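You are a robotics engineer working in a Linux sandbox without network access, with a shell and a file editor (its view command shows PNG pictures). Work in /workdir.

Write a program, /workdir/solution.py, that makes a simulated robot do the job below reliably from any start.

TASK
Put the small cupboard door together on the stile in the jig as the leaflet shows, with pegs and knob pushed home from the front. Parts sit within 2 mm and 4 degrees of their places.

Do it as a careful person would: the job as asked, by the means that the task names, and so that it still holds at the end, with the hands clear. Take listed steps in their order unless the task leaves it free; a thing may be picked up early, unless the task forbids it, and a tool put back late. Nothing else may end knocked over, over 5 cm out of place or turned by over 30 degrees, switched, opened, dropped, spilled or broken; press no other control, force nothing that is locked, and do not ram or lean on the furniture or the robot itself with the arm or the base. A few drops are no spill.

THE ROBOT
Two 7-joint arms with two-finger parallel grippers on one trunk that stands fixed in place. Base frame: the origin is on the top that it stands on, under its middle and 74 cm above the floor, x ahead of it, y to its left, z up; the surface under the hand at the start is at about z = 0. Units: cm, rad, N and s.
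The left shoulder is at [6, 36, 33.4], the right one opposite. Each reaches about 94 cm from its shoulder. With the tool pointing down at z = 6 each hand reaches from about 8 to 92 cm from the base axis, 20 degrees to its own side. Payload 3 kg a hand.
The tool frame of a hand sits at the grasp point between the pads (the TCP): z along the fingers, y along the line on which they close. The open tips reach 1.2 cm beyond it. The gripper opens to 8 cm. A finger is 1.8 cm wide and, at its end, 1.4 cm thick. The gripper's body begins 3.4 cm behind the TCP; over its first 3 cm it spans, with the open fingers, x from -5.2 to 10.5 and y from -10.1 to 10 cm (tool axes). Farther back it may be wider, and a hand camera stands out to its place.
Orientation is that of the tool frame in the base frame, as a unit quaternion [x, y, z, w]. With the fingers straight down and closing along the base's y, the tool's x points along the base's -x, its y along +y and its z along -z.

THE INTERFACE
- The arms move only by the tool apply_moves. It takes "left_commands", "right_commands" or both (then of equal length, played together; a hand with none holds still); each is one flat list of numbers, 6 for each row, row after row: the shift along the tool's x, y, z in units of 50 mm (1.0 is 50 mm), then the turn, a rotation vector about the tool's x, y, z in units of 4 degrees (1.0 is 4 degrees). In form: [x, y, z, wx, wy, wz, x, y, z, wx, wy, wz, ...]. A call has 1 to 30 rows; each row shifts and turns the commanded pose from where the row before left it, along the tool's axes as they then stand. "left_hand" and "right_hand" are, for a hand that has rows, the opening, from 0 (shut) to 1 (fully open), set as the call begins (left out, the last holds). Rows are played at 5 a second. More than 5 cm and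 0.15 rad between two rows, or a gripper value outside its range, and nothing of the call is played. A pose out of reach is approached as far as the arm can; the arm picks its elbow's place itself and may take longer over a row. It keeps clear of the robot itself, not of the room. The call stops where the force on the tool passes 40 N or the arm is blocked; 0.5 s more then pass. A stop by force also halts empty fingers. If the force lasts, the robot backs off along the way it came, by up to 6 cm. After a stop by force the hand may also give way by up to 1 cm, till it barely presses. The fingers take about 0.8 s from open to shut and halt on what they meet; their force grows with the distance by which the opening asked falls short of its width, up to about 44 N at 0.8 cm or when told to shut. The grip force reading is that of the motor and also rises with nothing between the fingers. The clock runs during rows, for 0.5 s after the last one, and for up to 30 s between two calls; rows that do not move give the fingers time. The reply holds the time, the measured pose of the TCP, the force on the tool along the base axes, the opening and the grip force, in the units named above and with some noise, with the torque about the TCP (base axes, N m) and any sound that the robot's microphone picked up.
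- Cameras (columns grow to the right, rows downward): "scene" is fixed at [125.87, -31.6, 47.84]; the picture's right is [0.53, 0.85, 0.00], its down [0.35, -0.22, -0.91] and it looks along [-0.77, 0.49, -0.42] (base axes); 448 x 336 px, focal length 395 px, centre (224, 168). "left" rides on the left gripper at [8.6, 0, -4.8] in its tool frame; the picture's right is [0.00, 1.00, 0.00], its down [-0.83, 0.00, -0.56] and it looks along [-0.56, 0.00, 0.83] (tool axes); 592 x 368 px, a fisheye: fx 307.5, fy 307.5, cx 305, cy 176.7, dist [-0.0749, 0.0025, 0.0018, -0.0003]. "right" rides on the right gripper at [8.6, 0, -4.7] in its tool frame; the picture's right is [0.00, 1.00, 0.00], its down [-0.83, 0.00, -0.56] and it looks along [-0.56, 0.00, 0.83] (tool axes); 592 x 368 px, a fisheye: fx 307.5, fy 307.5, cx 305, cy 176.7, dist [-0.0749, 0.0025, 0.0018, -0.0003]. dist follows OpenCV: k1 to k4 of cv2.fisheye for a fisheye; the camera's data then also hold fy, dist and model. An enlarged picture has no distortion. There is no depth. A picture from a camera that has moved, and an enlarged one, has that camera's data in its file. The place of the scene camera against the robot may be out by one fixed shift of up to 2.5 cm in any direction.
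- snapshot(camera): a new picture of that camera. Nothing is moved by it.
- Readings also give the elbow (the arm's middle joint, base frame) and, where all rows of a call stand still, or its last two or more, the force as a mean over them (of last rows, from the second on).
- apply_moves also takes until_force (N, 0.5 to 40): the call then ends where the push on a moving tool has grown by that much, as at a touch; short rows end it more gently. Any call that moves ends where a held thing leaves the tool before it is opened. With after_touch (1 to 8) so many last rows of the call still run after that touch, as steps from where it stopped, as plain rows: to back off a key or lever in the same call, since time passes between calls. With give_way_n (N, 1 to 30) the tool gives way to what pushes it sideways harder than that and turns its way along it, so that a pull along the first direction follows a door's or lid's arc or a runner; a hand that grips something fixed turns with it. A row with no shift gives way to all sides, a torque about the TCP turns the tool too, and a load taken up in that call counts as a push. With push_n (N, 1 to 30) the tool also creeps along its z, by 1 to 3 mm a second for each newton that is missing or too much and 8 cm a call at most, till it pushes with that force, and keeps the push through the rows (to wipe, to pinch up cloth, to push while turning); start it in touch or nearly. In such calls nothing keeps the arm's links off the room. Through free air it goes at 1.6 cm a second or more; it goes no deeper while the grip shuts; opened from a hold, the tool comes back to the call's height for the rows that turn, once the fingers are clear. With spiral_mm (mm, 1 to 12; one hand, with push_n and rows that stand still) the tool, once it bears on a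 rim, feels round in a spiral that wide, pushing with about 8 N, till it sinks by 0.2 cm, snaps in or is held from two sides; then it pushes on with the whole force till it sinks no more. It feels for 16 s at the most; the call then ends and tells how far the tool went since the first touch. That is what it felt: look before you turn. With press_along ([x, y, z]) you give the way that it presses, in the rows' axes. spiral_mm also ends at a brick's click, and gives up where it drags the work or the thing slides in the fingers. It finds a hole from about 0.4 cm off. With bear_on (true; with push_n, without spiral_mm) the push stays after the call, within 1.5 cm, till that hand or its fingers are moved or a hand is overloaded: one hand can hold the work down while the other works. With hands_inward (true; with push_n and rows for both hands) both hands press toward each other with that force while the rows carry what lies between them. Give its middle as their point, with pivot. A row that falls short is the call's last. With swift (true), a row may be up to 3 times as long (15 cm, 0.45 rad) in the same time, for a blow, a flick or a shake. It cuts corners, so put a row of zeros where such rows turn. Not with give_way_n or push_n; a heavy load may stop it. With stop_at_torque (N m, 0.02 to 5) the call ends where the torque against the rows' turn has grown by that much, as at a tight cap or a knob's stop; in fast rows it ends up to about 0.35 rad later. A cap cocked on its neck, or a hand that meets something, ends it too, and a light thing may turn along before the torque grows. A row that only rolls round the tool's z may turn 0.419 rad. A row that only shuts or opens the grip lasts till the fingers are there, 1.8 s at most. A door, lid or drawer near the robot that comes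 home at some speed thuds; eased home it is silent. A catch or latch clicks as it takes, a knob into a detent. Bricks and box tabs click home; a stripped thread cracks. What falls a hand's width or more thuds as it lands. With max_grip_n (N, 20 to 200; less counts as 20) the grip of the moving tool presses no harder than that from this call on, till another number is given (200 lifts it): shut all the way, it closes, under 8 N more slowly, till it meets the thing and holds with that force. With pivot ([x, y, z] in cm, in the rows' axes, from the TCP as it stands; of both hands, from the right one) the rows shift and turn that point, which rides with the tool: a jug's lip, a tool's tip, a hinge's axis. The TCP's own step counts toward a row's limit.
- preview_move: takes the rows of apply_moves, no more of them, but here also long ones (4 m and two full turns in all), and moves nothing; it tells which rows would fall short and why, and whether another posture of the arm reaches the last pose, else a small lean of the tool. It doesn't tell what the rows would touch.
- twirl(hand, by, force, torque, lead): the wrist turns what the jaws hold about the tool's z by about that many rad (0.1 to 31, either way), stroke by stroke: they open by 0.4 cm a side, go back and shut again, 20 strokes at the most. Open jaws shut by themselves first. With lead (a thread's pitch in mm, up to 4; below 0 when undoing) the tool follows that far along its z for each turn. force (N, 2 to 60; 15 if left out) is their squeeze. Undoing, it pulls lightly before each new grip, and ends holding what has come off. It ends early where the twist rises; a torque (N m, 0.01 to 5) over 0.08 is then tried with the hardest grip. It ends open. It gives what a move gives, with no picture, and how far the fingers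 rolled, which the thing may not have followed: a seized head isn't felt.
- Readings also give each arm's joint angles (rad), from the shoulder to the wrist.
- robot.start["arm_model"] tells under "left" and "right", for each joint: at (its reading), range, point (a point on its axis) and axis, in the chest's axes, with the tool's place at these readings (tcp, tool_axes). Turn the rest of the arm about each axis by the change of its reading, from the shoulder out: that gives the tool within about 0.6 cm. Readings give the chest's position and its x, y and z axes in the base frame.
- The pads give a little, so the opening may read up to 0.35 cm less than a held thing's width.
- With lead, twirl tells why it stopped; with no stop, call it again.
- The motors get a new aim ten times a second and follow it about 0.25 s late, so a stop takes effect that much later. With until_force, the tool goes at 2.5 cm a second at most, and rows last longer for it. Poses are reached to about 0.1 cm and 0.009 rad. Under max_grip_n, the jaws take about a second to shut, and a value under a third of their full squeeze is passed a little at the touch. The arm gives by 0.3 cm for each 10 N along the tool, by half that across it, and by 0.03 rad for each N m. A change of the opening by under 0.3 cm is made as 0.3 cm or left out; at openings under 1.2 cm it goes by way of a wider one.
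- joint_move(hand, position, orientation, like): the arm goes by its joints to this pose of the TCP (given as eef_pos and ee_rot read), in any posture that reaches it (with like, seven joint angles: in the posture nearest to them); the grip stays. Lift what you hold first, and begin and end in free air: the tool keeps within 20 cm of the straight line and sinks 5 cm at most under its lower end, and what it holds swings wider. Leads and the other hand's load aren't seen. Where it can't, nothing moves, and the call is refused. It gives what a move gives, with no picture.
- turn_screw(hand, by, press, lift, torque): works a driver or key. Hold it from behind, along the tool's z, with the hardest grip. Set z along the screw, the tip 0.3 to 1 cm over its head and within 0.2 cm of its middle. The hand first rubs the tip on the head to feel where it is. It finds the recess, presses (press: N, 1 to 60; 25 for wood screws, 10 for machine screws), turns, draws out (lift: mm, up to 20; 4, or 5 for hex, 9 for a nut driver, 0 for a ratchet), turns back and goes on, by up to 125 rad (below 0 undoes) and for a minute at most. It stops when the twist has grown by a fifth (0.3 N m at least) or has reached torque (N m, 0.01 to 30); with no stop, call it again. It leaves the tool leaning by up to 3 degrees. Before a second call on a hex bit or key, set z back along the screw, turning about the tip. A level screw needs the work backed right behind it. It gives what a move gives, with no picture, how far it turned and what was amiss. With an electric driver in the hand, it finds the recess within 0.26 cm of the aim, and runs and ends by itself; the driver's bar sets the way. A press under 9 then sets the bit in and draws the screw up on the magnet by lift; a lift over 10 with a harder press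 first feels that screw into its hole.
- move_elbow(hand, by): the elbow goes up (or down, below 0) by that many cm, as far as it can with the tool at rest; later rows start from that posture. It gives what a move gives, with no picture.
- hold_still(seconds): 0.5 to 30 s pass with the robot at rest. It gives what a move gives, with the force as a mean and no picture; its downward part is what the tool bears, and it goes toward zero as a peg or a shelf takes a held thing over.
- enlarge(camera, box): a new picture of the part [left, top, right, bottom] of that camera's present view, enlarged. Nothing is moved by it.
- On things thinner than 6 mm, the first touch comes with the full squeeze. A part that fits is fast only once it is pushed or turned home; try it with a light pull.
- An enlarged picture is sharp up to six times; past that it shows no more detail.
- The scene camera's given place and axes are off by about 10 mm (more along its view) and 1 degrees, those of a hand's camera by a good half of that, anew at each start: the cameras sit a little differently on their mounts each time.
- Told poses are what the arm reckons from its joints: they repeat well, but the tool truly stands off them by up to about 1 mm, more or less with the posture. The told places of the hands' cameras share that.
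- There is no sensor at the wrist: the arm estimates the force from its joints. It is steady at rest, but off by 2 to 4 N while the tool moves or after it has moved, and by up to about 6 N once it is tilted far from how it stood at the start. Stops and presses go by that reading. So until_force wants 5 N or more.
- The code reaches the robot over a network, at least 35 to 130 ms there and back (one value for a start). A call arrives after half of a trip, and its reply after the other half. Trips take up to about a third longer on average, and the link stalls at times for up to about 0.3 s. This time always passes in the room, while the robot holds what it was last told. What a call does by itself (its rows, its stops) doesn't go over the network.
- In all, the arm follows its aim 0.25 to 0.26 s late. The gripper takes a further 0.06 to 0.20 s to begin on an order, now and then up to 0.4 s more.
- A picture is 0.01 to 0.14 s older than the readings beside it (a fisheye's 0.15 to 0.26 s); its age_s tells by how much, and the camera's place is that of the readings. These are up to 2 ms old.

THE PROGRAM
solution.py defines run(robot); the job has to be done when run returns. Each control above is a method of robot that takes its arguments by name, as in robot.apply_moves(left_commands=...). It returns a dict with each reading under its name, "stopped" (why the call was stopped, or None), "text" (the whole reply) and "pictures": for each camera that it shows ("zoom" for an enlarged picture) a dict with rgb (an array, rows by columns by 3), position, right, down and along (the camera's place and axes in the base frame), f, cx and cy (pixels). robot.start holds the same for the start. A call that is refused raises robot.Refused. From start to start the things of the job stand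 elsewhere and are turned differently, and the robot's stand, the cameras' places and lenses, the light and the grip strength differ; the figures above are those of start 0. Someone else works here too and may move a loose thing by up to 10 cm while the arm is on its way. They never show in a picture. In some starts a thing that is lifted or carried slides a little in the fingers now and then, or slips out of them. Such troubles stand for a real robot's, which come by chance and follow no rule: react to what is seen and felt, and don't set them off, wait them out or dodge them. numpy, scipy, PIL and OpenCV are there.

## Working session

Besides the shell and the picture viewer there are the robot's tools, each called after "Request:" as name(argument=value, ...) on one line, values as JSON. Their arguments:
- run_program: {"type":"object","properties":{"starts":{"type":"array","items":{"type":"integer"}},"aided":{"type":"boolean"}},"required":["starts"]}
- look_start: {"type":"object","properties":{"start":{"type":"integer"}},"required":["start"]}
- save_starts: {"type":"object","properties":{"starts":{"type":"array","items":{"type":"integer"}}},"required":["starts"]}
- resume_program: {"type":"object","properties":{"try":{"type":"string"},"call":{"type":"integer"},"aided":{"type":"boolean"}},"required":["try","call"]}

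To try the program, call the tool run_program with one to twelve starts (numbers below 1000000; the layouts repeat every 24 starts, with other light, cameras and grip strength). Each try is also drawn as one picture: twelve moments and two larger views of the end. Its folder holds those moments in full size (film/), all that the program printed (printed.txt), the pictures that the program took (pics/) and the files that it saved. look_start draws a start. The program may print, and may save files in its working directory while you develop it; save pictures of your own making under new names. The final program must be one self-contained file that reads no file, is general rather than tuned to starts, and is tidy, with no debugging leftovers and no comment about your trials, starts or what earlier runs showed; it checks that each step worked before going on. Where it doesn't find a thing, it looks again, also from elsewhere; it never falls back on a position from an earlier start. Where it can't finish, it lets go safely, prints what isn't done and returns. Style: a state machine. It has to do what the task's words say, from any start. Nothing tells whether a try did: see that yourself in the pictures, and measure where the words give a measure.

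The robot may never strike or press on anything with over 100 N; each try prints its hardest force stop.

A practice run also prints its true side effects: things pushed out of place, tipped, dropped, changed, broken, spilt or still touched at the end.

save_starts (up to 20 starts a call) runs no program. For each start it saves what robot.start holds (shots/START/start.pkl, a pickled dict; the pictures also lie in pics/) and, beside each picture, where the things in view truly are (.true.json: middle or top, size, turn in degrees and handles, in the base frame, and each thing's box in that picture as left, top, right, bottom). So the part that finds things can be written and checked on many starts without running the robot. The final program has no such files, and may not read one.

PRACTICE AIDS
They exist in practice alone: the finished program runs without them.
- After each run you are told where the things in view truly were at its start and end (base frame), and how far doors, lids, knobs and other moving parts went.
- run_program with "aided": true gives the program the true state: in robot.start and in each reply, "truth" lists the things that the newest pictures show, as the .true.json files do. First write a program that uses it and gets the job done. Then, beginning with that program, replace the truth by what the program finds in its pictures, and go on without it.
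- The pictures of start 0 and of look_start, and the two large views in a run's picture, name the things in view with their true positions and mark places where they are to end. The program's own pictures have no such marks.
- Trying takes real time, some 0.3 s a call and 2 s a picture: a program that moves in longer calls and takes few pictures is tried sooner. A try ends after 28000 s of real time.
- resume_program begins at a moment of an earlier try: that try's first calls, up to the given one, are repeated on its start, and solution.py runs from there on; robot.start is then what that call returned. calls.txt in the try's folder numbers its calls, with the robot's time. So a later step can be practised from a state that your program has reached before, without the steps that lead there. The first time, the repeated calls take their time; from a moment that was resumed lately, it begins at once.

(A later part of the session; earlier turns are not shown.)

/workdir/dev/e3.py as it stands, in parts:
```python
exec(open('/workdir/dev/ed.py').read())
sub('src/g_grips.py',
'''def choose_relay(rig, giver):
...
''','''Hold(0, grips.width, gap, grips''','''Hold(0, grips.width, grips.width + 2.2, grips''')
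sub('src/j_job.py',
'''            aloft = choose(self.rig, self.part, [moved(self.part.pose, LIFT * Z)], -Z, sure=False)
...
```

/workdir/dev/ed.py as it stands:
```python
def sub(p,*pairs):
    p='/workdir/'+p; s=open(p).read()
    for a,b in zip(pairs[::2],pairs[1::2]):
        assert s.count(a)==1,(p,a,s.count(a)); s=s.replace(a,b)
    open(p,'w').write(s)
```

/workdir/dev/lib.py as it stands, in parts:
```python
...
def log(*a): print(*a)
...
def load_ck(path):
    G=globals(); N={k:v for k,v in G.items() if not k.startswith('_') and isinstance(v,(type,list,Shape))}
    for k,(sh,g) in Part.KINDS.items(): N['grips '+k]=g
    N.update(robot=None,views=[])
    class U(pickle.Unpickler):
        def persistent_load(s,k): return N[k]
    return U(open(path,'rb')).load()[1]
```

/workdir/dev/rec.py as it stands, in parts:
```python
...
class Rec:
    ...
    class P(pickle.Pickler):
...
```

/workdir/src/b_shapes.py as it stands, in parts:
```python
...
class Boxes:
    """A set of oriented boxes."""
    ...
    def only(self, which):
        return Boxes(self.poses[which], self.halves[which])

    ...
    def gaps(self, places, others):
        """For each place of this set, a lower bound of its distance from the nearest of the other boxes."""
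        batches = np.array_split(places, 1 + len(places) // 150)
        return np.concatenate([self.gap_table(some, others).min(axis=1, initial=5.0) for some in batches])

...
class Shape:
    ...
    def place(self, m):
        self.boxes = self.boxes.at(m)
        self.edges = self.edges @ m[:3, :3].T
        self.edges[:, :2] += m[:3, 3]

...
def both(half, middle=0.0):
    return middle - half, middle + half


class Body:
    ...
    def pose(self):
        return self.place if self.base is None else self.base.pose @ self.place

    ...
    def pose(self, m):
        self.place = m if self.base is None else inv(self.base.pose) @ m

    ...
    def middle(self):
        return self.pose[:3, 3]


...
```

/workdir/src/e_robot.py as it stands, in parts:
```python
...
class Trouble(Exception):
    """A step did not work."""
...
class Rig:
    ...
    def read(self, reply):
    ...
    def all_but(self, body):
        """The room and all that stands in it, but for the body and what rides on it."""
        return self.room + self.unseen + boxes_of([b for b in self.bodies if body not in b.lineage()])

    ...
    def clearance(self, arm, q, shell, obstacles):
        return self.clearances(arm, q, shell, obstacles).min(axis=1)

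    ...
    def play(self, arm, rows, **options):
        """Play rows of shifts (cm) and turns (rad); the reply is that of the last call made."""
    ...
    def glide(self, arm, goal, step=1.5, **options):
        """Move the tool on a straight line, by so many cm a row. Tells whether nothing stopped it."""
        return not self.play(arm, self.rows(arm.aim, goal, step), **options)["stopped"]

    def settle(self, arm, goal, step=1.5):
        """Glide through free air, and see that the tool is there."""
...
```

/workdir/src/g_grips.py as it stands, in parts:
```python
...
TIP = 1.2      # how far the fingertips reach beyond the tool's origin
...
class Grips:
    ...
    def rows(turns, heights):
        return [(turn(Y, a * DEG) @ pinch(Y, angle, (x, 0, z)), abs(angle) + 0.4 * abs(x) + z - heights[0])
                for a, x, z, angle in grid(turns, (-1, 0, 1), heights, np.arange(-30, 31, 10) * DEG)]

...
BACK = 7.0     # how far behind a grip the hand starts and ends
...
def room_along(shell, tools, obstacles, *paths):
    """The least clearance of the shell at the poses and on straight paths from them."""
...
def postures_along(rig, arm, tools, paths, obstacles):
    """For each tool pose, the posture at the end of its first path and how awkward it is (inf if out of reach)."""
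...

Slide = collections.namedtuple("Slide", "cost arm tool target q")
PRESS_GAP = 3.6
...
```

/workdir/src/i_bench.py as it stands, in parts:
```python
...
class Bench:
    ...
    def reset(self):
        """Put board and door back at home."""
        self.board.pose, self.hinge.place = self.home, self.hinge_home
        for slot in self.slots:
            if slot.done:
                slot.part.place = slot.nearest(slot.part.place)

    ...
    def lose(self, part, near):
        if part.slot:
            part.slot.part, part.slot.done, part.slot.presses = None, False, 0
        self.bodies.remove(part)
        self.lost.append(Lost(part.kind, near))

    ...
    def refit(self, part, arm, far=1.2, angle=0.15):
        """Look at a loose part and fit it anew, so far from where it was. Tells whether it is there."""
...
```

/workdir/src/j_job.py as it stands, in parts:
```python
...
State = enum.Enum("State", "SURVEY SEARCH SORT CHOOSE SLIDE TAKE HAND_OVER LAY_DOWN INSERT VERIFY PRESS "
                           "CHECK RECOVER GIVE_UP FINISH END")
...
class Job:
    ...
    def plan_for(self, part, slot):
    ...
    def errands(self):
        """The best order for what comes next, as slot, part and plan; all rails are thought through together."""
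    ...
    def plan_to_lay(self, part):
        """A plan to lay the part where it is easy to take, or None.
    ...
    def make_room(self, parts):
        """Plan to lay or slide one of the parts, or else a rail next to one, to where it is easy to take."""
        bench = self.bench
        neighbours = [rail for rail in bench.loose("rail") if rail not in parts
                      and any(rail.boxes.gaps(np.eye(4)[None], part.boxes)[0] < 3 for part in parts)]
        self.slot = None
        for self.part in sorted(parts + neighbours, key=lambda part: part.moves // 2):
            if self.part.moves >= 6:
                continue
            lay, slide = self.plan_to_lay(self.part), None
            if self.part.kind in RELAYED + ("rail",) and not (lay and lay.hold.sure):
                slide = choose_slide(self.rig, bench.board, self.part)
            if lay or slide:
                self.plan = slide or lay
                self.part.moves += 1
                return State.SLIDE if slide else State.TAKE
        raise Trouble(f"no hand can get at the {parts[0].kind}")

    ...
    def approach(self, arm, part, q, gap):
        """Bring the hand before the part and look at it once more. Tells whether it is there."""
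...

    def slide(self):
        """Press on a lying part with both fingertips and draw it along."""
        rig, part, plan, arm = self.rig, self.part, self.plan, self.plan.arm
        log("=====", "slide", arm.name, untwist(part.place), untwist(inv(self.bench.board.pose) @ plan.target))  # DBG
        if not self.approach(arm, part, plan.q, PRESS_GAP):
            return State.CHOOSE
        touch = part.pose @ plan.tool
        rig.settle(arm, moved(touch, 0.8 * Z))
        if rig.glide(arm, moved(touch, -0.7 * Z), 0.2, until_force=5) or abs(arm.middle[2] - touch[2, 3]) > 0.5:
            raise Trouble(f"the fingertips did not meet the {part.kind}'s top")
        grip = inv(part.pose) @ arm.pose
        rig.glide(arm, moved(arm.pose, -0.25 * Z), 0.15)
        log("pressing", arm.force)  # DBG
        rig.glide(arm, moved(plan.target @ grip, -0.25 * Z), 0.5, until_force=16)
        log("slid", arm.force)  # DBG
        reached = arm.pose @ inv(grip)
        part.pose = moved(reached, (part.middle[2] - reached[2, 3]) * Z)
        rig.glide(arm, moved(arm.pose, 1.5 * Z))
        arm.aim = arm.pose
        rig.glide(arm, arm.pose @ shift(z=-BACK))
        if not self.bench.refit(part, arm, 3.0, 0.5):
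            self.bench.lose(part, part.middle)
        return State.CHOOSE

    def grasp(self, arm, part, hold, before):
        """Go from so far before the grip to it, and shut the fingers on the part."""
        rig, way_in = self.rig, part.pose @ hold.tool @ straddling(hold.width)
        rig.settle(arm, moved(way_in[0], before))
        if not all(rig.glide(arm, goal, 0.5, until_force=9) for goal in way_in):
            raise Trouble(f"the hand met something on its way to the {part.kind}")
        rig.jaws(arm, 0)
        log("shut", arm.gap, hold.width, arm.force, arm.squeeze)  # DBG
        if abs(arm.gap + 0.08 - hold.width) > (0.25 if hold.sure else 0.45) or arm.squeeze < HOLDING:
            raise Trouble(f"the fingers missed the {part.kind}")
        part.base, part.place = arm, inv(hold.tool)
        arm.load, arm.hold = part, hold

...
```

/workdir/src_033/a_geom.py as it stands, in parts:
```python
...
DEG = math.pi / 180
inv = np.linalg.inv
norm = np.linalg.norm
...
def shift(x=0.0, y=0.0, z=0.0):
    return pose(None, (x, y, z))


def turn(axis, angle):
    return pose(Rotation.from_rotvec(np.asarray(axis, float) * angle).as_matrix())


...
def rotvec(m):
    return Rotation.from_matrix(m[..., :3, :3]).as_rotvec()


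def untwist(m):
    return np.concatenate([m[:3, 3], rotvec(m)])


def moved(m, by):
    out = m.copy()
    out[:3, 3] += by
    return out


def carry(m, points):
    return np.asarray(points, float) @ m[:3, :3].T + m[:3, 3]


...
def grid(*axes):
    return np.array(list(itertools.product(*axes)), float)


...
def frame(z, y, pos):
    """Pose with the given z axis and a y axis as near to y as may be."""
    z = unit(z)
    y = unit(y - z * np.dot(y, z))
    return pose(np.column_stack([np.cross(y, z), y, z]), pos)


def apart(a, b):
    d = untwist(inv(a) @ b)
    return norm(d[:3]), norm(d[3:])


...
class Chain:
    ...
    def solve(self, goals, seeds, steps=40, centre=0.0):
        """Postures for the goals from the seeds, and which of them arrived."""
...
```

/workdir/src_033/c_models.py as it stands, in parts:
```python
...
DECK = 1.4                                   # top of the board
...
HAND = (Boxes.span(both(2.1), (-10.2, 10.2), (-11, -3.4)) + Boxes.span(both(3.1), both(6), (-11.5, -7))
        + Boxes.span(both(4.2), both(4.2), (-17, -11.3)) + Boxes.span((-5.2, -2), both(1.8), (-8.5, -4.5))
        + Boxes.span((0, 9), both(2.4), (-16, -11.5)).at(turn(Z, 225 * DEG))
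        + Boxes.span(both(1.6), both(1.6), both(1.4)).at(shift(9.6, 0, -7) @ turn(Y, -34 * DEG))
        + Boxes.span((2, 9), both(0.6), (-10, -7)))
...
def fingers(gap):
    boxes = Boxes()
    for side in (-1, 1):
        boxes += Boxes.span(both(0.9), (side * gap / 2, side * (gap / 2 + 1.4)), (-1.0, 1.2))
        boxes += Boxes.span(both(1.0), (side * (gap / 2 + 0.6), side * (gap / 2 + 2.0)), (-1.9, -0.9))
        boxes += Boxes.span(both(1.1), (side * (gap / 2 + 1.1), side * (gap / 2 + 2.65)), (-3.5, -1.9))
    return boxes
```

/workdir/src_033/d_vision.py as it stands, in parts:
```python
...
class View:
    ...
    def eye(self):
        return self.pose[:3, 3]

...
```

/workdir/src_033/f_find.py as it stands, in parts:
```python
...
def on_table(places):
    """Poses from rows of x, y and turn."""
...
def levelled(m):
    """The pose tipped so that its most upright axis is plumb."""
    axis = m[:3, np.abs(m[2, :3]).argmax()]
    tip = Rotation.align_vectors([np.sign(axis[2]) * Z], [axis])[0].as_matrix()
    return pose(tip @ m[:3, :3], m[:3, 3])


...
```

```bash
cd /workdir; cat > /tmp/e5.py <<'EOF'
exec(open('dev/ed.py').read())
s=open('src/g_grips.py').read()
i=s.index('Slide = collections.namedtuple(')
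s=s[:i]+'''Slide = collections.namedtuple("Slide", "cost arm tool way path q")
STATIONS = np.arange(1, 21) * 1.5     # lengths along the path of a pushed part
STAND_OFF = 0.6                       # how far behind the part the fingers come down


def pushed_paths(reach, size):
    """Paths, a bend and then a line, on which a part keeps flat against a narrow pusher: (paths, stations, 4, 4).

    The push goes along y, on a face that lies so far behind the middle; size is the distance of the part's corners.
    """
    lead = 0.65 * size ** 2 / reach
    bend = min(2.1 / size ** 2, 0.45 / lead)
    total, far = grid(np.arange(-45, 46, 7.5) * DEG, STATIONS).T
    angle = np.minimum(bend * far, np.abs(total))
    line = far - angle / bend
    aside, ahead = (1 - np.cos(angle)) / bend + line * np.sin(angle), np.sin(angle) / bend + line * np.cos(angle)
    steps = on_table(np.column_stack([-np.sign(total) * aside, ahead, np.sign(total) * angle]))
    return (shift(y=lead) @ steps @ shift(y=-lead)).reshape(-1, len(STATIONS), 4, 4)


def pushers(edge):
    """Tool poses, with costs, in which the shut fingers reach a little below an edge and push it along y."""
    for heading, tilt, lean in grid(range(0, 360, 90), (0, 8, 16), (0, -12, 12)) * DEG:
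        tool = turn(X, -tilt) @ turn(Y, lean) @ turn(Z, heading) @ frame(-Z, Y, (0, 0, 0))
        tips = carry(tool, grid(both(0.9), both(1.4), [TIP]))
        yield moved(tool, edge - (tips[:, 0].mean(), tips[:, 1].max(), tips[:, 2].min() + 0.45)), 2 * (tilt + abs(lean))


def choose_slide(rig, board, part):
    """A plan to push a lying part from behind, with the shut fingers, to where it can be taken; or None.

    Tool, way and path are given in the frame of the part as it lies.
    """
    obstacles, start, boxes, shell = rig.all_but(part), levelled(part.pose), part.shape.boxes, HAND + fingers(0)
    halves = np.abs(part.shape.edges[:12, 0]).max(axis=0)
    level, length = np.abs(start[2, :3]).argmax(), halves.argmax()
    if abs(part.pose[2, level]) < 0.98 or level == length or part.bottom > DECK + 0.6:
        return None
    half, up, lengthwise = halves[level], np.sign(start[2, level]) * np.eye(3)[level], np.eye(3)[length]
    across = np.cross(up, lengthwise)
    walls = obstacles.only(obstacles.poses[:, 2, 3] + obstacles.halves[:, 2] > start[2, 3] - half + 0.5)
    hand = HAND + fingers(2 * halves @ np.abs(across) + 2.2)
    grips = [frame(-up, side * across, (1.45 - half) * up + spot * halves[length] * lengthwise)
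             for side in (-1, 1) for spot in (-0.5, 0, 0.5)]

    def borne(poses):
        spots = [(poses @ shift(*s * lengthwise))[:, :3, 3] for s in (-2.5, 2.5)]
        ground = [35, 17] if start[2, 3] - half > DECK / 2 else [50, 34]
        return np.minimum(ground - np.abs(carry(inv(board.pose), spots)[..., :2]), 1.5).min(axis=(0, 2))

    free, firm, offers = boxes.gaps(start[None], walls)[0], borne(start[None])[0], []
    for way in (lengthwise, -lengthwise, across, -across):
        behind, reach = frame(up, way, (0, 0, 0)), halves @ np.abs(way)
        paths = behind @ pushed_paths(reach, norm(halves * (1 - np.abs(up)))) @ inv(behind)
        poses, far = start @ paths.reshape(-1, 4, 4), np.tile(STATIONS, len(paths))
        clear = (boxes.gaps(poses, walls) > np.minimum(0.6, free - 0.15 + 0.03 * far)) & (borne(poses) > min(1.0, firm - 0.1))
        room = np.sum([np.clip(hand.gaps(poses @ grip, walls), 0, 0.6) for grip in grips], axis=0)
        costs = np.where(room > 1.1, 0.1 * far + 2 * norm(rotvec(inv(start) @ poses), axis=1) - room, np.inf)
        for tool, cost in pushers(np.array([0, -reach, half])):
            tool, live = behind @ tool, clear.copy()
            first = start @ moved(tool, -STAND_OFF * way)
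            if room_along(shell, first[None], obstacles, -BACK * first[:3, 2])[0] > 0.3:
                live[live] = shell.gaps(poses[live] @ tool, obstacles) > 0.3
                live = np.logical_and.accumulate(live.reshape(len(paths), -1), axis=1)
                totals = np.where(live, costs.reshape(live.shape) + cost, np.inf)
                offers += [(row.min(), tool, way, path[:row.argmin() + 1]) for row, path in zip(totals, paths)]
    plans = []
    for cost, tool, way, path in sorted(offers, key=lambda offer: offer[0])[:60]:
        if cost + 0.8 >= min((plan.cost for plan in plans), default=np.inf):
            break
        first = start @ moved(tool, -STAND_OFF * way)
        for arm in rig.arms:
            q, awkward = postures_along(rig, arm, first[None], [-BACK * first[:3, 2]], obstacles)
            along, ok = arm.chain.solve(start @ path @ tool, np.repeat(q, len(path), axis=0), 20)
            ok &= (arm.chain.room(along) > 0.12) & (rig.clearance(arm, along, Boxes(), obstacles) > 0)
            if np.isfinite(awkward[0]) and ok.all():
                plans.append(Slide(cost + awkward[0], arm, tool, way, path, q[0]))
    return min(plans, key=lambda plan: plan.cost, default=None)
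'''
open('src/g_grips.py','w').write(s)
s=open('src/j_job.py').read()
i=s.index('    def slide(self):'); j=s.index('    def grasp(self')
s=s[:i]+'''    def slide(self):
        """Come down behind a lying part with the shut fingers and push it along."""
        rig, part, plan, arm = self.rig, self.part, self.plan, self.plan.arm
        log("=====", "slide", arm.name, untwist(part.place), untwist(part.place @ plan.path[-1]), (part.pose @ plan.tool)[2, :3])  # DBG
        if not self.approach(arm, part, plan.q, 0):
            return State.CHOOSE
        start, behind = levelled(part.pose), moved(plan.tool, -STAND_OFF * plan.way)
        rig.settle(arm, start @ behind @ shift(z=-1.2))
        rig.glide(arm, start @ behind, 0.3, until_force=5)
        if apart(arm.pose, start @ behind)[0] > 0.35:
            raise Trouble(f"the fingers did not get down behind the {part.kind}")
        marks = [arm.aim, start @ plan.tool, *start @ plan.path @ plan.tool]
        rig.play(arm, np.vstack([rig.rows(a, b, 0.6) for a, b in zip(marks, marks[1:])]), until_force=8)
        log("slid", arm.force, apart(arm.pose, marks[-1]))  # DBG
        reached = levelled(arm.pose @ inv(plan.tool))
        part.pose = moved(reached, (part.middle[2] - reached[2, 3]) * Z)
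        rig.glide(arm, moved(reached @ behind, 0.2 * Z), 0.6)
        rig.glide(arm, arm.aim @ shift(z=-BACK))
        if not self.bench.refit(part, arm, 3.0, 0.5):
            self.bench.lose(part, part.middle)
        return State.CHOOSE

'''+s[j:]
open('src/j_job.py','w').write(s)
sub('src/j_job.py','''and not (lay and lay.hold.sure):
''','''and not (lay and (lay.hold.sure or self.part.moves % 2)):
''')
EOF
python3 /tmp/e5.py; cat > dev/t62.py <<'EOF'
exec(open('/workdir/dev/lib.py').read())
cks=pickle.load(open('dev/cks.pkl','rb'))
def show(P): a=P[:3,2]; return f'{P[:3,3].round(1)} yaw {(math.degrees(math.atan2(a[1],a[0]))+90)%180-90:.0f}'
for s in [0,3,4,5,6,7,8,9,11,14,15,17,20,21,22][int(sys.argv[1])::2]:
    job=load_ck(cks[s]); rig,bench=job.rig,job.bench; bench.reset()
    for slot,p,pl in job.errands():
        if pl is None:
            t=time.time(); sl=choose_slide(rig,bench.board,p); t=time.time()-t
            out=f'{s} {show(p.place)} {t:.1f}s'
            if sl:
                T=inv(bench.board.pose)@p.pose@sl.tool; b=p.place; p.place=p.place@sl.path[-1]
                out+=f' -> {show(p.place)} {sl.arm.name} {sl.cost:.1f} way {sl.way} z {T[:3,2].round(2)} x {T[:3,0].round(2)} then'
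                pl=job.plan_for(p,slot); lay=pl or job.plan_to_lay(p); out+=' direct' if pl else f' lay {lay and lay.hold.sure}'; p.place=b
            print(out,flush=True)
EOF
export OMP_NUM_THREADS=1; (python3 dev/t62.py 0 > /tmp/a.txt 2>&1 & python3 dev/t62.py 1 > /tmp/b.txt 2>&1; wait); cat /tmp/a.txt /tmp/b.txt
```

```text
0 [-29.7 -16.9   2.4] yaw -43 1.0s
4 [-5.7 12.4  2.5] yaw 10 1.1s
6 [-16.4   0.7   2.4] yaw -44 1.5s
8 [-9.4 12.9  2.4] yaw -28 1.4s -> [-22.3  15.5   2.4] yaw 2 left -0.8 way [0. 0. 1.] z [ 0.13 -0.06 -0.99] x [-0.47 -0.89 -0.  ] then direct
11 [-2.1 11.1  2.4] yaw 10 1.5s -> [-17.   11.1   2.4] yaw -5 right -0.1 way [0. 0. 1.] z [ 0.  0. -1.] x [ 0.18 -0.98 -0.  ] then direct
15 [-18.9   0.6   2.4] yaw -39 1.3s -> [-15.1  -2.    2.4] yaw -61 right 0.6 way [-0. -0. -1.] z [ 0.13  0.16 -0.98] x [-0.78  0.63  0.  ] then direct
20 [ -4.8 -15.    2.4] yaw 15 1.5s
20 [-5.8 10.6  2.4] yaw 14 1.3s
22 [ -2.7 -15.5   2.4] yaw 3 1.7s
3 [-5.6 13.8  2.4] yaw 2 1.9s -> [-19.1  14.7   2.4] yaw -6 left -1.7 way [0. 0. 1.] z [ 0.  0. -1.] x [ 0.03 -1.   -0.  ] then direct
3 [-30.   -2.5   2.4] yaw -80 1.1s
5 [-2.8 12.5  2.5] yaw -37 1.3s
7 [-29.7  -3.4   2.4] yaw -85 1.1s -> [-30.    2.6   2.4] yaw 88 right -0.9 way [-0. -0. -1.] z [ 0.21  0.02 -0.98] x [-0.97 -0.09 -0.21] then direct
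9 [-4.2 12.9  2.4] yaw -2 1.7s -> [13.7 14.2  2.4] yaw 6 right 1.3 way [-0. -0. -1.] z [ 0.  0. -1.] x [0.03 1.   0.  ] then lay True
14 [ 2.5 16.2  2.4] yaw 14 1.8s
17 [-14.9  22.9   5.1] yaw 88 0.0s
17 [-6.2 19.6  1. ] yaw 5 1.2s
21 [-17.7  19.7   1.6] yaw 2 2.4s -> [-4.3 21.5  1.6] yaw 10 right -1.5 way [0. 0. 1.] z [ 0.  0. -1.] x [-0.04  1.    0.  ] then direct
21 [-30.3  -7.    2.4] yaw -84 1.5s -> [-33.3  -7.3   2.4] yaw -84 right -2.5 way [1. 0. 0.] z [-0.  0. -1.] x [-0.1  1.   0. ] then lay True
```

```bash
cd /workdir; ls; wc -l src/*.py; cat dev/build.sh
```

```text
__pycache__
dev
pics
runs
shots
solution.py
src
src_018
src_019
src_022
src_030
src_032
src_033
start0
   156 src/a_geom.py
   213 src/b_shapes.py
   127 src/c_models.py
   242 src/d_vision.py
   343 src/e_robot.py
   232 src/f_find.py
   388 src/g_grips.py
   125 src/h_door.py
   412 src/i_bench.py
   575 src/j_job.py
  2813 total
#!/bin/sh
# usage: build.sh [extra files appended before the recorder]; "final" builds without the recorder
cd /workdir
if [ "$1" = final ]; then cat src/*.py | grep -v '# DBG' > solution.py; else cat src/*.py "$@" dev/rec.py > solution.py; fi
python3 -m py_compile solution.py && wc -l solution.py
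```

```bash
cd /workdir; cat src/a_geom.py src/b_shapes.py src/c_models.py
```

```text
import collections
import contextlib
import enum
import functools
import itertools
import math

import cv2
import numpy as np
from scipy import ndimage
from scipy.sparse.csgraph import dijkstra
from scipy.spatial.transform import Rotation

# ----------------------------------------------------------------------------
# Geometry helpers (cm, rad; poses are 4 x 4 matrices)
# ----------------------------------------------------------------------------
X, Y, Z = np.eye(3)
DEG = math.pi / 180
inv = np.linalg.inv
norm = np.linalg.norm


def pose(rot=None, pos=(0, 0, 0)):
    m = np.eye(4)
    if rot is not None:
        m[:3, :3] = rot
    m[:3, 3] = pos
    return m


def shift(x=0.0, y=0.0, z=0.0):
    return pose(None, (x, y, z))


def turn(axis, angle):
    return pose(Rotation.from_rotvec(np.asarray(axis, float) * angle).as_matrix())


def twist(v):
    """Pose from three shifts and a rotation vector, or poses from rows of them."""
    v = np.array(v, float)
    m = np.tile(np.eye(4), v.shape[:-1] + (1, 1))
    m[..., :3, :3], m[..., :3, 3] = Rotation.from_rotvec(v[..., 3:]).as_matrix(), v[..., :3]
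    return m


def rotvec(m):
    return Rotation.from_matrix(m[..., :3, :3]).as_rotvec()


def untwist(m):
    return np.concatenate([m[:3, 3], rotvec(m)])


def moved(m, by):
    out = m.copy()
    out[:3, 3] += by
    return out


def carry(m, points):
    return np.asarray(points, float) @ m[:3, :3].T + m[:3, 3]


def unit(v):
    v = np.asarray(v, float)
    return v / np.maximum(norm(v, axis=-1, keepdims=True), 1e-12)


def grid(*axes):
    return np.array(list(itertools.product(*axes)), float)


CORNERS = grid((-1, 1), (-1, 1), (-1, 1))


def frame(z, y, pos):
    """Pose with the given z axis and a y axis as near to y as may be."""
    z = unit(z)
    y = unit(y - z * np.dot(y, z))
    return pose(np.column_stack([np.cross(y, z), y, z]), pos)


def apart(a, b):
    d = untwist(inv(a) @ b)
    return norm(d[:3]), norm(d[3:])


def between(a, b, s):
    rot = a[:3, :3] @ Rotation.from_rotvec(s * rotvec(inv(a) @ b)).as_matrix()
    return pose(rot, a[:3, 3] + s * (b[:3, 3] - a[:3, 3]))


class Chain:
    """Kinematics of one arm, for many postures at once."""

    def __init__(self, model, chest):
        self.at = np.array(model["at"])
        self.low, self.high = np.array(model["range"]).T
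        self.points = carry(chest, model["point"])
        self.axes = unit(np.array(model["axis"]) @ chest[:3, :3].T)
        rot = Rotation.from_matrix(np.array(model["tool_axes"]).T).as_matrix()
        self.tool = chest @ pose(rot, model["tcp"])
        self.skew = np.array([np.cross(np.eye(3), a) for a in self.axes])

    def links(self, q):
        """How each link has moved from the model's posture: (n, 7, 4, 4)."""
        d = np.atleast_2d(q) - self.at
        out = np.zeros((len(d), 7, 4, 4))
        out[:, :, 3, 3] = 1
        rot = (np.eye(3) + np.sin(d)[..., None, None] * self.skew
               + (1 - np.cos(d))[..., None, None] * (self.skew @ self.skew))
        out[:, :, :3, :3] = rot
        out[:, :, :3, 3] = self.points - np.einsum("njab,jb->nja", rot, self.points)
        for j in range(1, 7):
            out[:, j] = out[:, j - 1] @ out[:, j]
        return out

    def forward(self, q):
        return self.links(q)[:, 6] @ self.tool

    def jacobian(self, q):
        links = self.links(q)
        tool = links[:, 6] @ self.tool
        axes = np.einsum("njab,jb->nja", links[..., :3, :3], self.axes)
        points = np.einsum("njab,jb->nja", links[..., :3, :3], self.points) + links[..., :3, 3]
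        slide = np.cross(axes, tool[:, None, :3, 3] - points) / 30
        return tool, np.concatenate([slide, axes], axis=2).transpose(0, 2, 1)

    def solve(self, goals, seeds, steps=40, centre=0.0):
        """Postures for the goals from the seeds, and which of them arrived."""
        q = np.array(seeds, float).reshape(-1, 7)
        goals = np.broadcast_to(goals, (len(q), 4, 4))
        low, high = self.low + 0.04, self.high - 0.04
        for step in range(steps + 1):
            tool, jac = self.jacobian(q)
            err = np.concatenate([(goals[:, :3, 3] - tool[:, :3, 3]) / 30,
                                  rotvec(goals[:, :3, :3] @ tool[:, :3, :3].transpose(0, 2, 1))], axis=1)
            size = norm(err, axis=1)
            if step == steps or (size.max() < 2e-4 and not centre):
                break
            free = np.clip(np.minimum(q - low, high - q) / 0.15, 0.05, 1)
            weighted = jac * free[:, None, :]
            square = weighted @ jac.transpose(0, 2, 1) + (1e-4 + 0.05 * size ** 2)[:, None, None] * np.eye(6)
            wish = np.zeros_like(q)
            if centre and step < steps - 6:
                wish = centre * (np.exp((self.low - q) / 0.35) - np.exp((q - self.high) / 0.35))
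                err = err - np.einsum("nab,nb->na", jac, wish)
            dq = wish + np.einsum("nab,na->nb", weighted, np.linalg.solve(square, err[..., None])[..., 0])
            dq *= np.minimum(1, 0.6 / np.maximum(np.abs(dq).max(axis=1), 1e-9))[:, None]
            q = np.clip(q + dq, low, high)
        return q, size < 2e-3

    def room(self, q):
        """Distance of the nearest joint from its limit."""
        return np.minimum(q - self.low, self.high - q).min(axis=-1)


# ----------------------------------------------------------------------------
# Shapes: boxes (for hiding and for clearance) and edges (for fitting)
# ----------------------------------------------------------------------------
class Boxes:
    """A set of oriented boxes."""

    def __init__(self, poses=(), halves=()):
        self.poses = np.array(poses, float).reshape(-1, 4, 4)
        self.halves = np.array(halves, float).reshape(-1, 3)

    @staticmethod
    def span(x, y, z):
        low, high = np.sort(np.array([x, y, z], float), axis=1).T
        return Boxes([shift(*(low + high) / 2)], [(high - low) / 2])

    def __add__(self, other):
        return Boxes(np.concatenate([self.poses, other.poses]), np.concatenate([self.halves, other.halves]))

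    def __len__(self):
        return len(self.halves)

    def at(self, m):
        return Boxes(m @ self.poses, self.halves)

    def grown(self, by):
        return Boxes(self.poses, np.maximum(self.halves + by, 0.01))

    def only(self, which):
        return Boxes(self.poses[which], self.halves[which])

    def local(self, points):
        """The points in each box's frame: (boxes, points, 3)."""
        return (points[None] - self.poses[:, None, :3, 3]) @ self.poses[:, :3, :3]

    def distances(self, points):
        """Signed distance of each point from each box: (boxes, points)."""
        d = np.abs(self.local(points)) - self.halves[:, None]
        return norm(np.maximum(d, 0), axis=2) + np.minimum(d.max(axis=2), 0)

    def hide(self, eye, points):
        """Which of the points lie behind a box, seen from the eye."""
        hidden = np.zeros(len(points), bool)
        for m, half in zip(self.poses, self.halves):
            start = (eye - m[:3, 3]) @ m[:3, :3]
            way = (points - eye) @ m[:3, :3]
            way[np.abs(way) < 1e-9] = 1e-9
            middle, width = -start / way, half / np.abs(way)
            enter, leave = (middle - width).max(axis=1), (middle + width).min(axis=1)
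            hidden |= (enter < leave) & (enter < 1) & (leave > 0)
        return hidden

    def gaps(self, places, others):
        """For each place of this set, a lower bound of its distance from the nearest of the other boxes."""
        batches = np.array_split(places, 1 + len(places) // 150)
        return np.concatenate([self.gap_table(some, others).min(axis=1, initial=5.0) for some in batches])

    def gap_table(self, places, others):
        """A lower bound, up to 5, of the distance of this set at each place from each of the other boxes."""
        mine = places[:, None] @ self.poses[None]
        best = np.full((len(places), len(others)), 5.0)
        if not len(others) or not len(self) or not len(places):
            return best
        near = others.distances(mine[..., :3, 3].reshape(-1, 3)).reshape(len(others), len(places), -1)
        o, n, k = np.nonzero(near - norm(self.halves, axis=1) < 3)
        back = others.poses[o, :3, :3].transpose(0, 2, 1)
        rot = back @ mine[n, k, :3, :3]
        t = np.einsum("nab,nb->na", back, mine[n, k, :3, 3] - others.poses[o, :3, 3])
        a, b, size = others.halves[o], self.halves[k], np.abs(rot)
        gap = np.maximum((np.abs(t) - a - np.einsum("nab,nb->na", size, b)).max(axis=1),
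                         (np.abs(np.einsum("nab,na->nb", rot, t)) - b
                          - np.einsum("nab,na->nb", size, a)).max(axis=1))
        for i, j in itertools.product(range(3), range(3)):
            i1, i2, j1, j2 = (i + 1) % 3, (i + 2) % 3, (j + 1) % 3, (j + 2) % 3
            length = np.hypot(rot[:, i1, j], rot[:, i2, j])
            across = (np.abs(t[:, i2] * rot[:, i1, j] - t[:, i1] * rot[:, i2, j])
                      - a[:, i1] * size[:, i2, j] - a[:, i2] * size[:, i1, j]
                      - b[:, j1] * size[:, i, j2] - b[:, j2] * size[:, i, j1])
            gap = np.where(length > 0.05, np.maximum(gap, across / np.maximum(length, 0.05)), gap)
        np.minimum.at(best, (n, o), gap)
        return best


class Shape:
    """The boxes that fill a thing, and its edges.

    An edge is its two ends, the normals of its two faces and, where the thing stands out
    by its colour, the way toward the warmer side.
    """

    def __init__(self):
        self.boxes = Boxes()
        self.edges = np.zeros((0, 5, 3))
        self.smooth = np.zeros(0, bool)

    def edge(self, a, b, one, two, smooth=False, warm=(0, 0, 0)):
        self.edges = np.concatenate([self.edges, [[a, b, unit(one), unit(two), unit(warm)]]])
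        self.smooth = np.append(self.smooth, smooth)

    def place(self, m):
        self.boxes = self.boxes.at(m)
        self.edges = self.edges @ m[:3, :3].T
        self.edges[:, :2] += m[:3, 3]

    def block(self, x, y, z, skip=None, tone=0, solid=True):
        """A box with its twelve edges, less those round the face whose normal is skip."""
        box = Boxes.span(x, y, z)
        if solid:
            self.boxes += box
        middle, half = box.poses[0, :3, 3], box.halves[0]
        for k, s, t in itertools.product(range(3), (-1, 1), (-1, 1)):
            along, one, two = np.eye(3)[k], s * np.eye(3)[(k + 1) % 3], t * np.eye(3)[(k + 2) % 3]
            if skip is None or max(one @ skip, two @ skip) < 0.5:
                self.edge(middle + (one + two - along) * half, middle + (one + two + along) * half,
                          one, two, warm=-tone * (one + two))

    def mark(self, corners, normal):
        """The closed outline of an opening in a face."""
        for a, b in zip(corners, np.roll(corners, -1, axis=0)):
            self.edge(a, b, normal, normal)

    def hole(self, middle, normal, radius):
        one = unit(np.cross(normal, X))
        angles = np.arange(20)[:, None] * math.pi / 10
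        ring = np.cos(angles) * one + np.sin(angles) * np.cross(normal, one)
        self.mark(np.array(middle) + 1.008 * radius * ring, normal)

    def loft(self, rings, smooth=False, ends=(True, True), tone=0):
        """The skin over rings of corners that follow one another along an axis."""
        rings = np.array(rings, float)
        axis = unit(rings[-1].mean(axis=0) - rings[0].mean(axis=0))
        after = np.roll(rings, -1, axis=1)
        faces = unit(np.cross(after[:-1] - rings[:-1], rings[1:] - rings[:-1]))
        outward = rings[0, 0] + after[0, 0] + rings[1, 0] + after[1, 0] - 2 * (rings[0] + rings[1]).mean(axis=0)
        faces *= np.sign(faces[0, 0] @ outward)
        count = rings.shape[1]
        for r, k in itertools.product(range(len(rings)), range(count)):
            first, last = r == 0, r == len(rings) - 1
            if not last:
                one, two = faces[r, k - 1], faces[r, k]
                self.edge(rings[r, k], rings[r + 1, k], one, two, smooth, -tone * (one + two))
            if (ends[0] or not first) and (ends[1] or not last):
                one, two = -axis if first else faces[r - 1, k], axis if last else faces[r, k]
                self.edge(rings[r, k], after[r, k], one, two, smooth, -tone * (one + two))

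    @functools.lru_cache
    def probes(self, depth, count):
        """Points that lie so deep under the skin (outside, if below 0), the most spread out first."""
        rng = np.random.default_rng(0)
        corners = np.concatenate([carry(m, CORNERS * h) for m, h in zip(self.boxes.poses, self.boxes.halves)])
        cloud = rng.uniform(corners.min(axis=0) - 1, corners.max(axis=0) + 1, (30000, 3))
        cloud = cloud[np.abs(self.boxes.distances(cloud).min(axis=0) + depth) < 0.06]
        far, chosen = norm(cloud - cloud.mean(axis=0), axis=1) + 100, []
        for _ in range(count):
            chosen.append(cloud[far.argmax()])
            far = np.minimum(far, norm(cloud - chosen[-1], axis=1))
        return np.array(chosen)

    def turned(self, profile):
        """A lathe-turned thing along y, from pairs of y and radius."""
        angles = np.arange(36) * math.pi / 18
        self.loft([np.column_stack([r * np.cos(angles), np.full(36, y), r * np.sin(angles)])
                   for y, r in profile], smooth=True, tone=1)
        for (y0, r0), (y1, r1) in zip(profile, profile[1:]):
            if abs(y1 - y0) > 0.1:
                r = min(r0, r1)
                for k in range(4):
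                    slab = Boxes.span((-0.92 * r, 0.92 * r), (y0, y1), (-0.38 * r, 0.38 * r))
                    self.boxes += slab.at(turn(Y, k * math.pi / 4))


def oblong(x, y, z):
    return np.array([[x[0], y[0], z], [x[1], y[0], z], [x[1], y[1], z], [x[0], y[1], z]], float)


def both(half, middle=0.0):
    return middle - half, middle + half


class Body:
    """A shape at a pose in the base frame, or riding on another body."""

    def __init__(self, kind, shape, place, base=None):
        self.kind, self.shape, self.base, self.place = kind, shape, base, place

    @property
    def pose(self):
        return self.place if self.base is None else self.base.pose @ self.place

    @pose.setter
    def pose(self, m):
        self.place = m if self.base is None else inv(self.base.pose) @ m

    def ride(self, base):
        m = self.pose
        self.base = base
        self.pose = m

    def lineage(self):
        return [self] + (self.base.lineage() if self.base else [])

    @property
    def boxes(self):
        return self.shape.boxes.at(self.pose)

    @property
    def middle(self):
        return self.pose[:3, 3]


def boxes_of(bodies):
    return sum((b.boxes for b in bodies), Boxes())


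# ----------------------------------------------------------------------------
# The things of the job. Board frame: x along the stiles, y from the door's
# front to its back, z up from the table.
# ----------------------------------------------------------------------------
DECK = 1.4                                   # top of the board
HINGE_AT = shift(0, 5, 6)                    # the hinge stile in the board frame
JOINTS = (-10.0, 0.0, 10.0)                  # mortises along a stile
SOCKETS = [(-25.0, y) for y in (-10.0, -1.0, 8.0)]
SOCKET_TOP = 4.0
PANEL_RACKS = [(25.0, 4.0), (25.0, 11.5)]
PEG_CRADLES = [(x, -11.5) for x in (18.5, 23.0, 27.5, 32.0)]
KNOB_CRADLE = (25.0, -4.5)
CRADLE_TOP = 3.2
SHANK = 1.9                                  # length of a peg's or the knob's shank
GROOVE = 0.32                                # half the width of a groove
HOLE = 0.3                                   # from a stile's middle to its holes
RACKS = {"stile": [shift(0, -11, 3) @ turn(X, math.pi)], "panel": [shift(x, y, 6.45) for x, y in PANEL_RACKS],
         "peg": [shift(x, y, CRADLE_TOP) for x, y in PEG_CRADLES], "knob": [shift(*KNOB_CRADLE, CRADLE_TOP)]}
LEAFLET_SLOPE = shift(0, 0, 0.15) @ turn(X, 60.5 * DEG)


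def stile_shape(holes, foot=-1.6):
    """Mortises and groove toward +z."""
    s = Shape()
    s.block(both(13), both(1), (foot, 1.6), tone=1)
    s.boxes = (Boxes.span(both(13), both(1), (foot, 1.0)) + Boxes.span(both(13), (-1, -0.42), (foot, 1.6))
               + Boxes.span(both(13), (0.42, 1), (foot, 1.6)))
    side = [(-11.04, 0.42), (-8.96, 0.42), (-8.96, GROOVE), (-1.04, GROOVE), (-1.04, 0.42)]
    side += [(-x, y) for x, y in side[::-1]]
    s.mark([(x, y, 1.6) for x, y in side] + [(x, -y, 1.6) for x, y in side[::-1]], Z)
    for face in (-1, 1):
        for x in (-11.04, -8.96, -1.04, 1.04, 8.96, 11.04):
            s.edge((x, face * GROOVE, 1.6), (x, face * GROOVE, 1.0), -face * Y, -face * Y)
        for x in holes:
            s.hole((x, face, HOLE), face * Y, 0.33 if x else 0.38)
    return s


def rail_shape(grooves=()):
    """Length along z, width along x, with grooves on the named sides."""
    s = Shape()
    s.block(both(1.6), both(1), both(4.5), tone=1)
    for end in (-1, 1):
        s.boxes += Boxes.span(both(1), both(0.4), (4.4 * end, 6.8 * end))
        s.loft([oblong(both(1), both(0.4), 4.5 * end), oblong(both(1), both(0.4), 6.75 * end),
                oblong(both(0.85), both(0.25), 6.9 * end)], ends=(False, True), tone=1)
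        for face in (-1, 1):
            s.hole((0, 0.4 * face, (6.1 - HOLE) * end), face * Y, 0.335)
    for side, y in itertools.product(grooves, both(GROOVE)):
        s.edge((1.6 * side, y, -4.5), (1.6 * side, y, 4.5), side * X, side * X)
        for end in (-1, 1):
            s.edge((1.6 * side, y, 4.5 * end), (side, y, 4.5 * end), end * Z, end * Z)
    return s


def panel_shape():
    """Height along z, width along x, a raised field on both faces."""
    s = Shape()
    s.block(both(3.92), both(0.25), both(5.05), tone=1)
    s.boxes += Boxes.span(both(2.25), both(0.65), both(3.4)) + Boxes.span(both(2.65), both(0.45), both(3.8))
    return s


def pin_shape(head, radius):
    """The shank along +y from the shoulder at the origin."""
    s = Shape()
    s.turned(head + [(0, radius), (SHANK - 0.15, radius), (SHANK, radius - 0.15)])
    return s


def board_shape():
    s = Shape()
    s.boxes += Boxes.span(both(35), both(17), (0, DECK))
    for a, b in zip(oblong(both(35), both(17), DECK), np.roll(oblong(both(35), both(17), DECK), -1, axis=0)):
        s.edge(a, b, Z, Z, warm=np.cross(b - a, Z))
    s.block(both(14), (2.8, 7.2), (DECK, 5.2), skip=-Z)
    s.block(both(14), (6.03, 7.2), (5.2, 7.2), skip=-Z)
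    for x, y in SOCKETS:
        s.block(both(2.4, x), both(1.6, y), (DECK, SOCKET_TOP), skip=-Z)
        s.mark(oblong(both(1.05, x), both(0.44, y), SOCKET_TOP), Z)
    for (x, y), side in itertools.product(PANEL_RACKS, (-1, 1)):
        s.block((x + 3.03 * side, x + 4.83 * side), both(1.1, y), (DECK, 3.9), skip=-Z, solid=False)
        for inner, across in ((4.0, both(1.1, y)), (3.03, (y - 1.1, y - 0.3)), (3.03, (y + 0.3, y + 1.1))):
            s.boxes += Boxes.span((x + inner * side, x + 4.83 * side), across, (DECK, 3.9))
    for (x, y), side in itertools.product(PEG_CRADLES + [KNOB_CRADLE], (-1, 1)):
        s.block((x + 0.33 * side, x + 0.8 * side), (y + 0.4, y + 1.7), (DECK, CRADLE_TOP), skip=-Z)
    for x, y in PEG_CRADLES:
        s.boxes += Boxes.span(both(0.25, x), (y - 0.9, y - 0.3), (DECK, 2.55))
    s.boxes += Boxes.span(both(0.25, KNOB_CRADLE[0]), both(0.3, KNOB_CRADLE[1] - 1.65), (DECK, 2.1))
    return s


def leaflet_shape():
    """The sheet rises from its front edge, at the origin, toward +y."""
    s = Shape()
    s.mark(oblong(both(21), (0, 29.7), 0), Z)
    s.boxes += Boxes.span(both(21), (0, 30.3), (-0.5, 0))
    s.place(LEAFLET_SLOPE)
    for y in (3, 7, 11, 15):
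        s.boxes += Boxes.span(both(21), (y, 19.3), (0, 1.7 * y))
    return s


BOARD, LEAFLET = board_shape(), leaflet_shape()
HINGE_STILE, KNOB_STILE = stile_shape(JOINTS[::2], foot=-0.8), stile_shape(JOINTS)
RAIL, END_RAIL, MIDDLE_RAIL, PANEL = rail_shape(), rail_shape([1]), rail_shape([-1, 1]), panel_shape()
PEG = pin_shape([(-1.2, 0.45), (-0.95, 0.65), (0, 0.65)], 0.3)
KNOB = pin_shape([(-2.4, 0.58), (-2.0, 1.1), (-1.3, 1.1), (-0.7, 0.55), (-0.15, 0.8), (0, 0.8)], 0.35)

# The hand in its tool frame: body, flange, wrist knob, counter box, camera and its stalk.
HAND = (Boxes.span(both(2.1), (-10.2, 10.2), (-11, -3.4)) + Boxes.span(both(3.1), both(6), (-11.5, -7))
        + Boxes.span(both(4.2), both(4.2), (-17, -11.3)) + Boxes.span((-5.2, -2), both(1.8), (-8.5, -4.5))
        + Boxes.span((0, 9), both(2.4), (-16, -11.5)).at(turn(Z, 225 * DEG))
        + Boxes.span(both(1.6), both(1.6), both(1.4)).at(shift(9.6, 0, -7) @ turn(Y, -34 * DEG))
        + Boxes.span((2, 9), both(0.6), (-10, -7)))
CAMERA_MOUNT = frame(np.array([-0.562, 0, 0.827]), np.array([-0.827, 0, -0.562]), (8.6, 0, -4.75))


def fingers(gap):
    boxes = Boxes()
    for side in (-1, 1):
        boxes += Boxes.span(both(0.9), (side * gap / 2, side * (gap / 2 + 1.4)), (-1.0, 1.2))
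        boxes += Boxes.span(both(1.0), (side * (gap / 2 + 0.6), side * (gap / 2 + 2.0)), (-1.9, -0.9))
        boxes += Boxes.span(both(1.1), (side * (gap / 2 + 1.1), side * (gap / 2 + 2.65)), (-3.5, -1.9))
    return boxes
```

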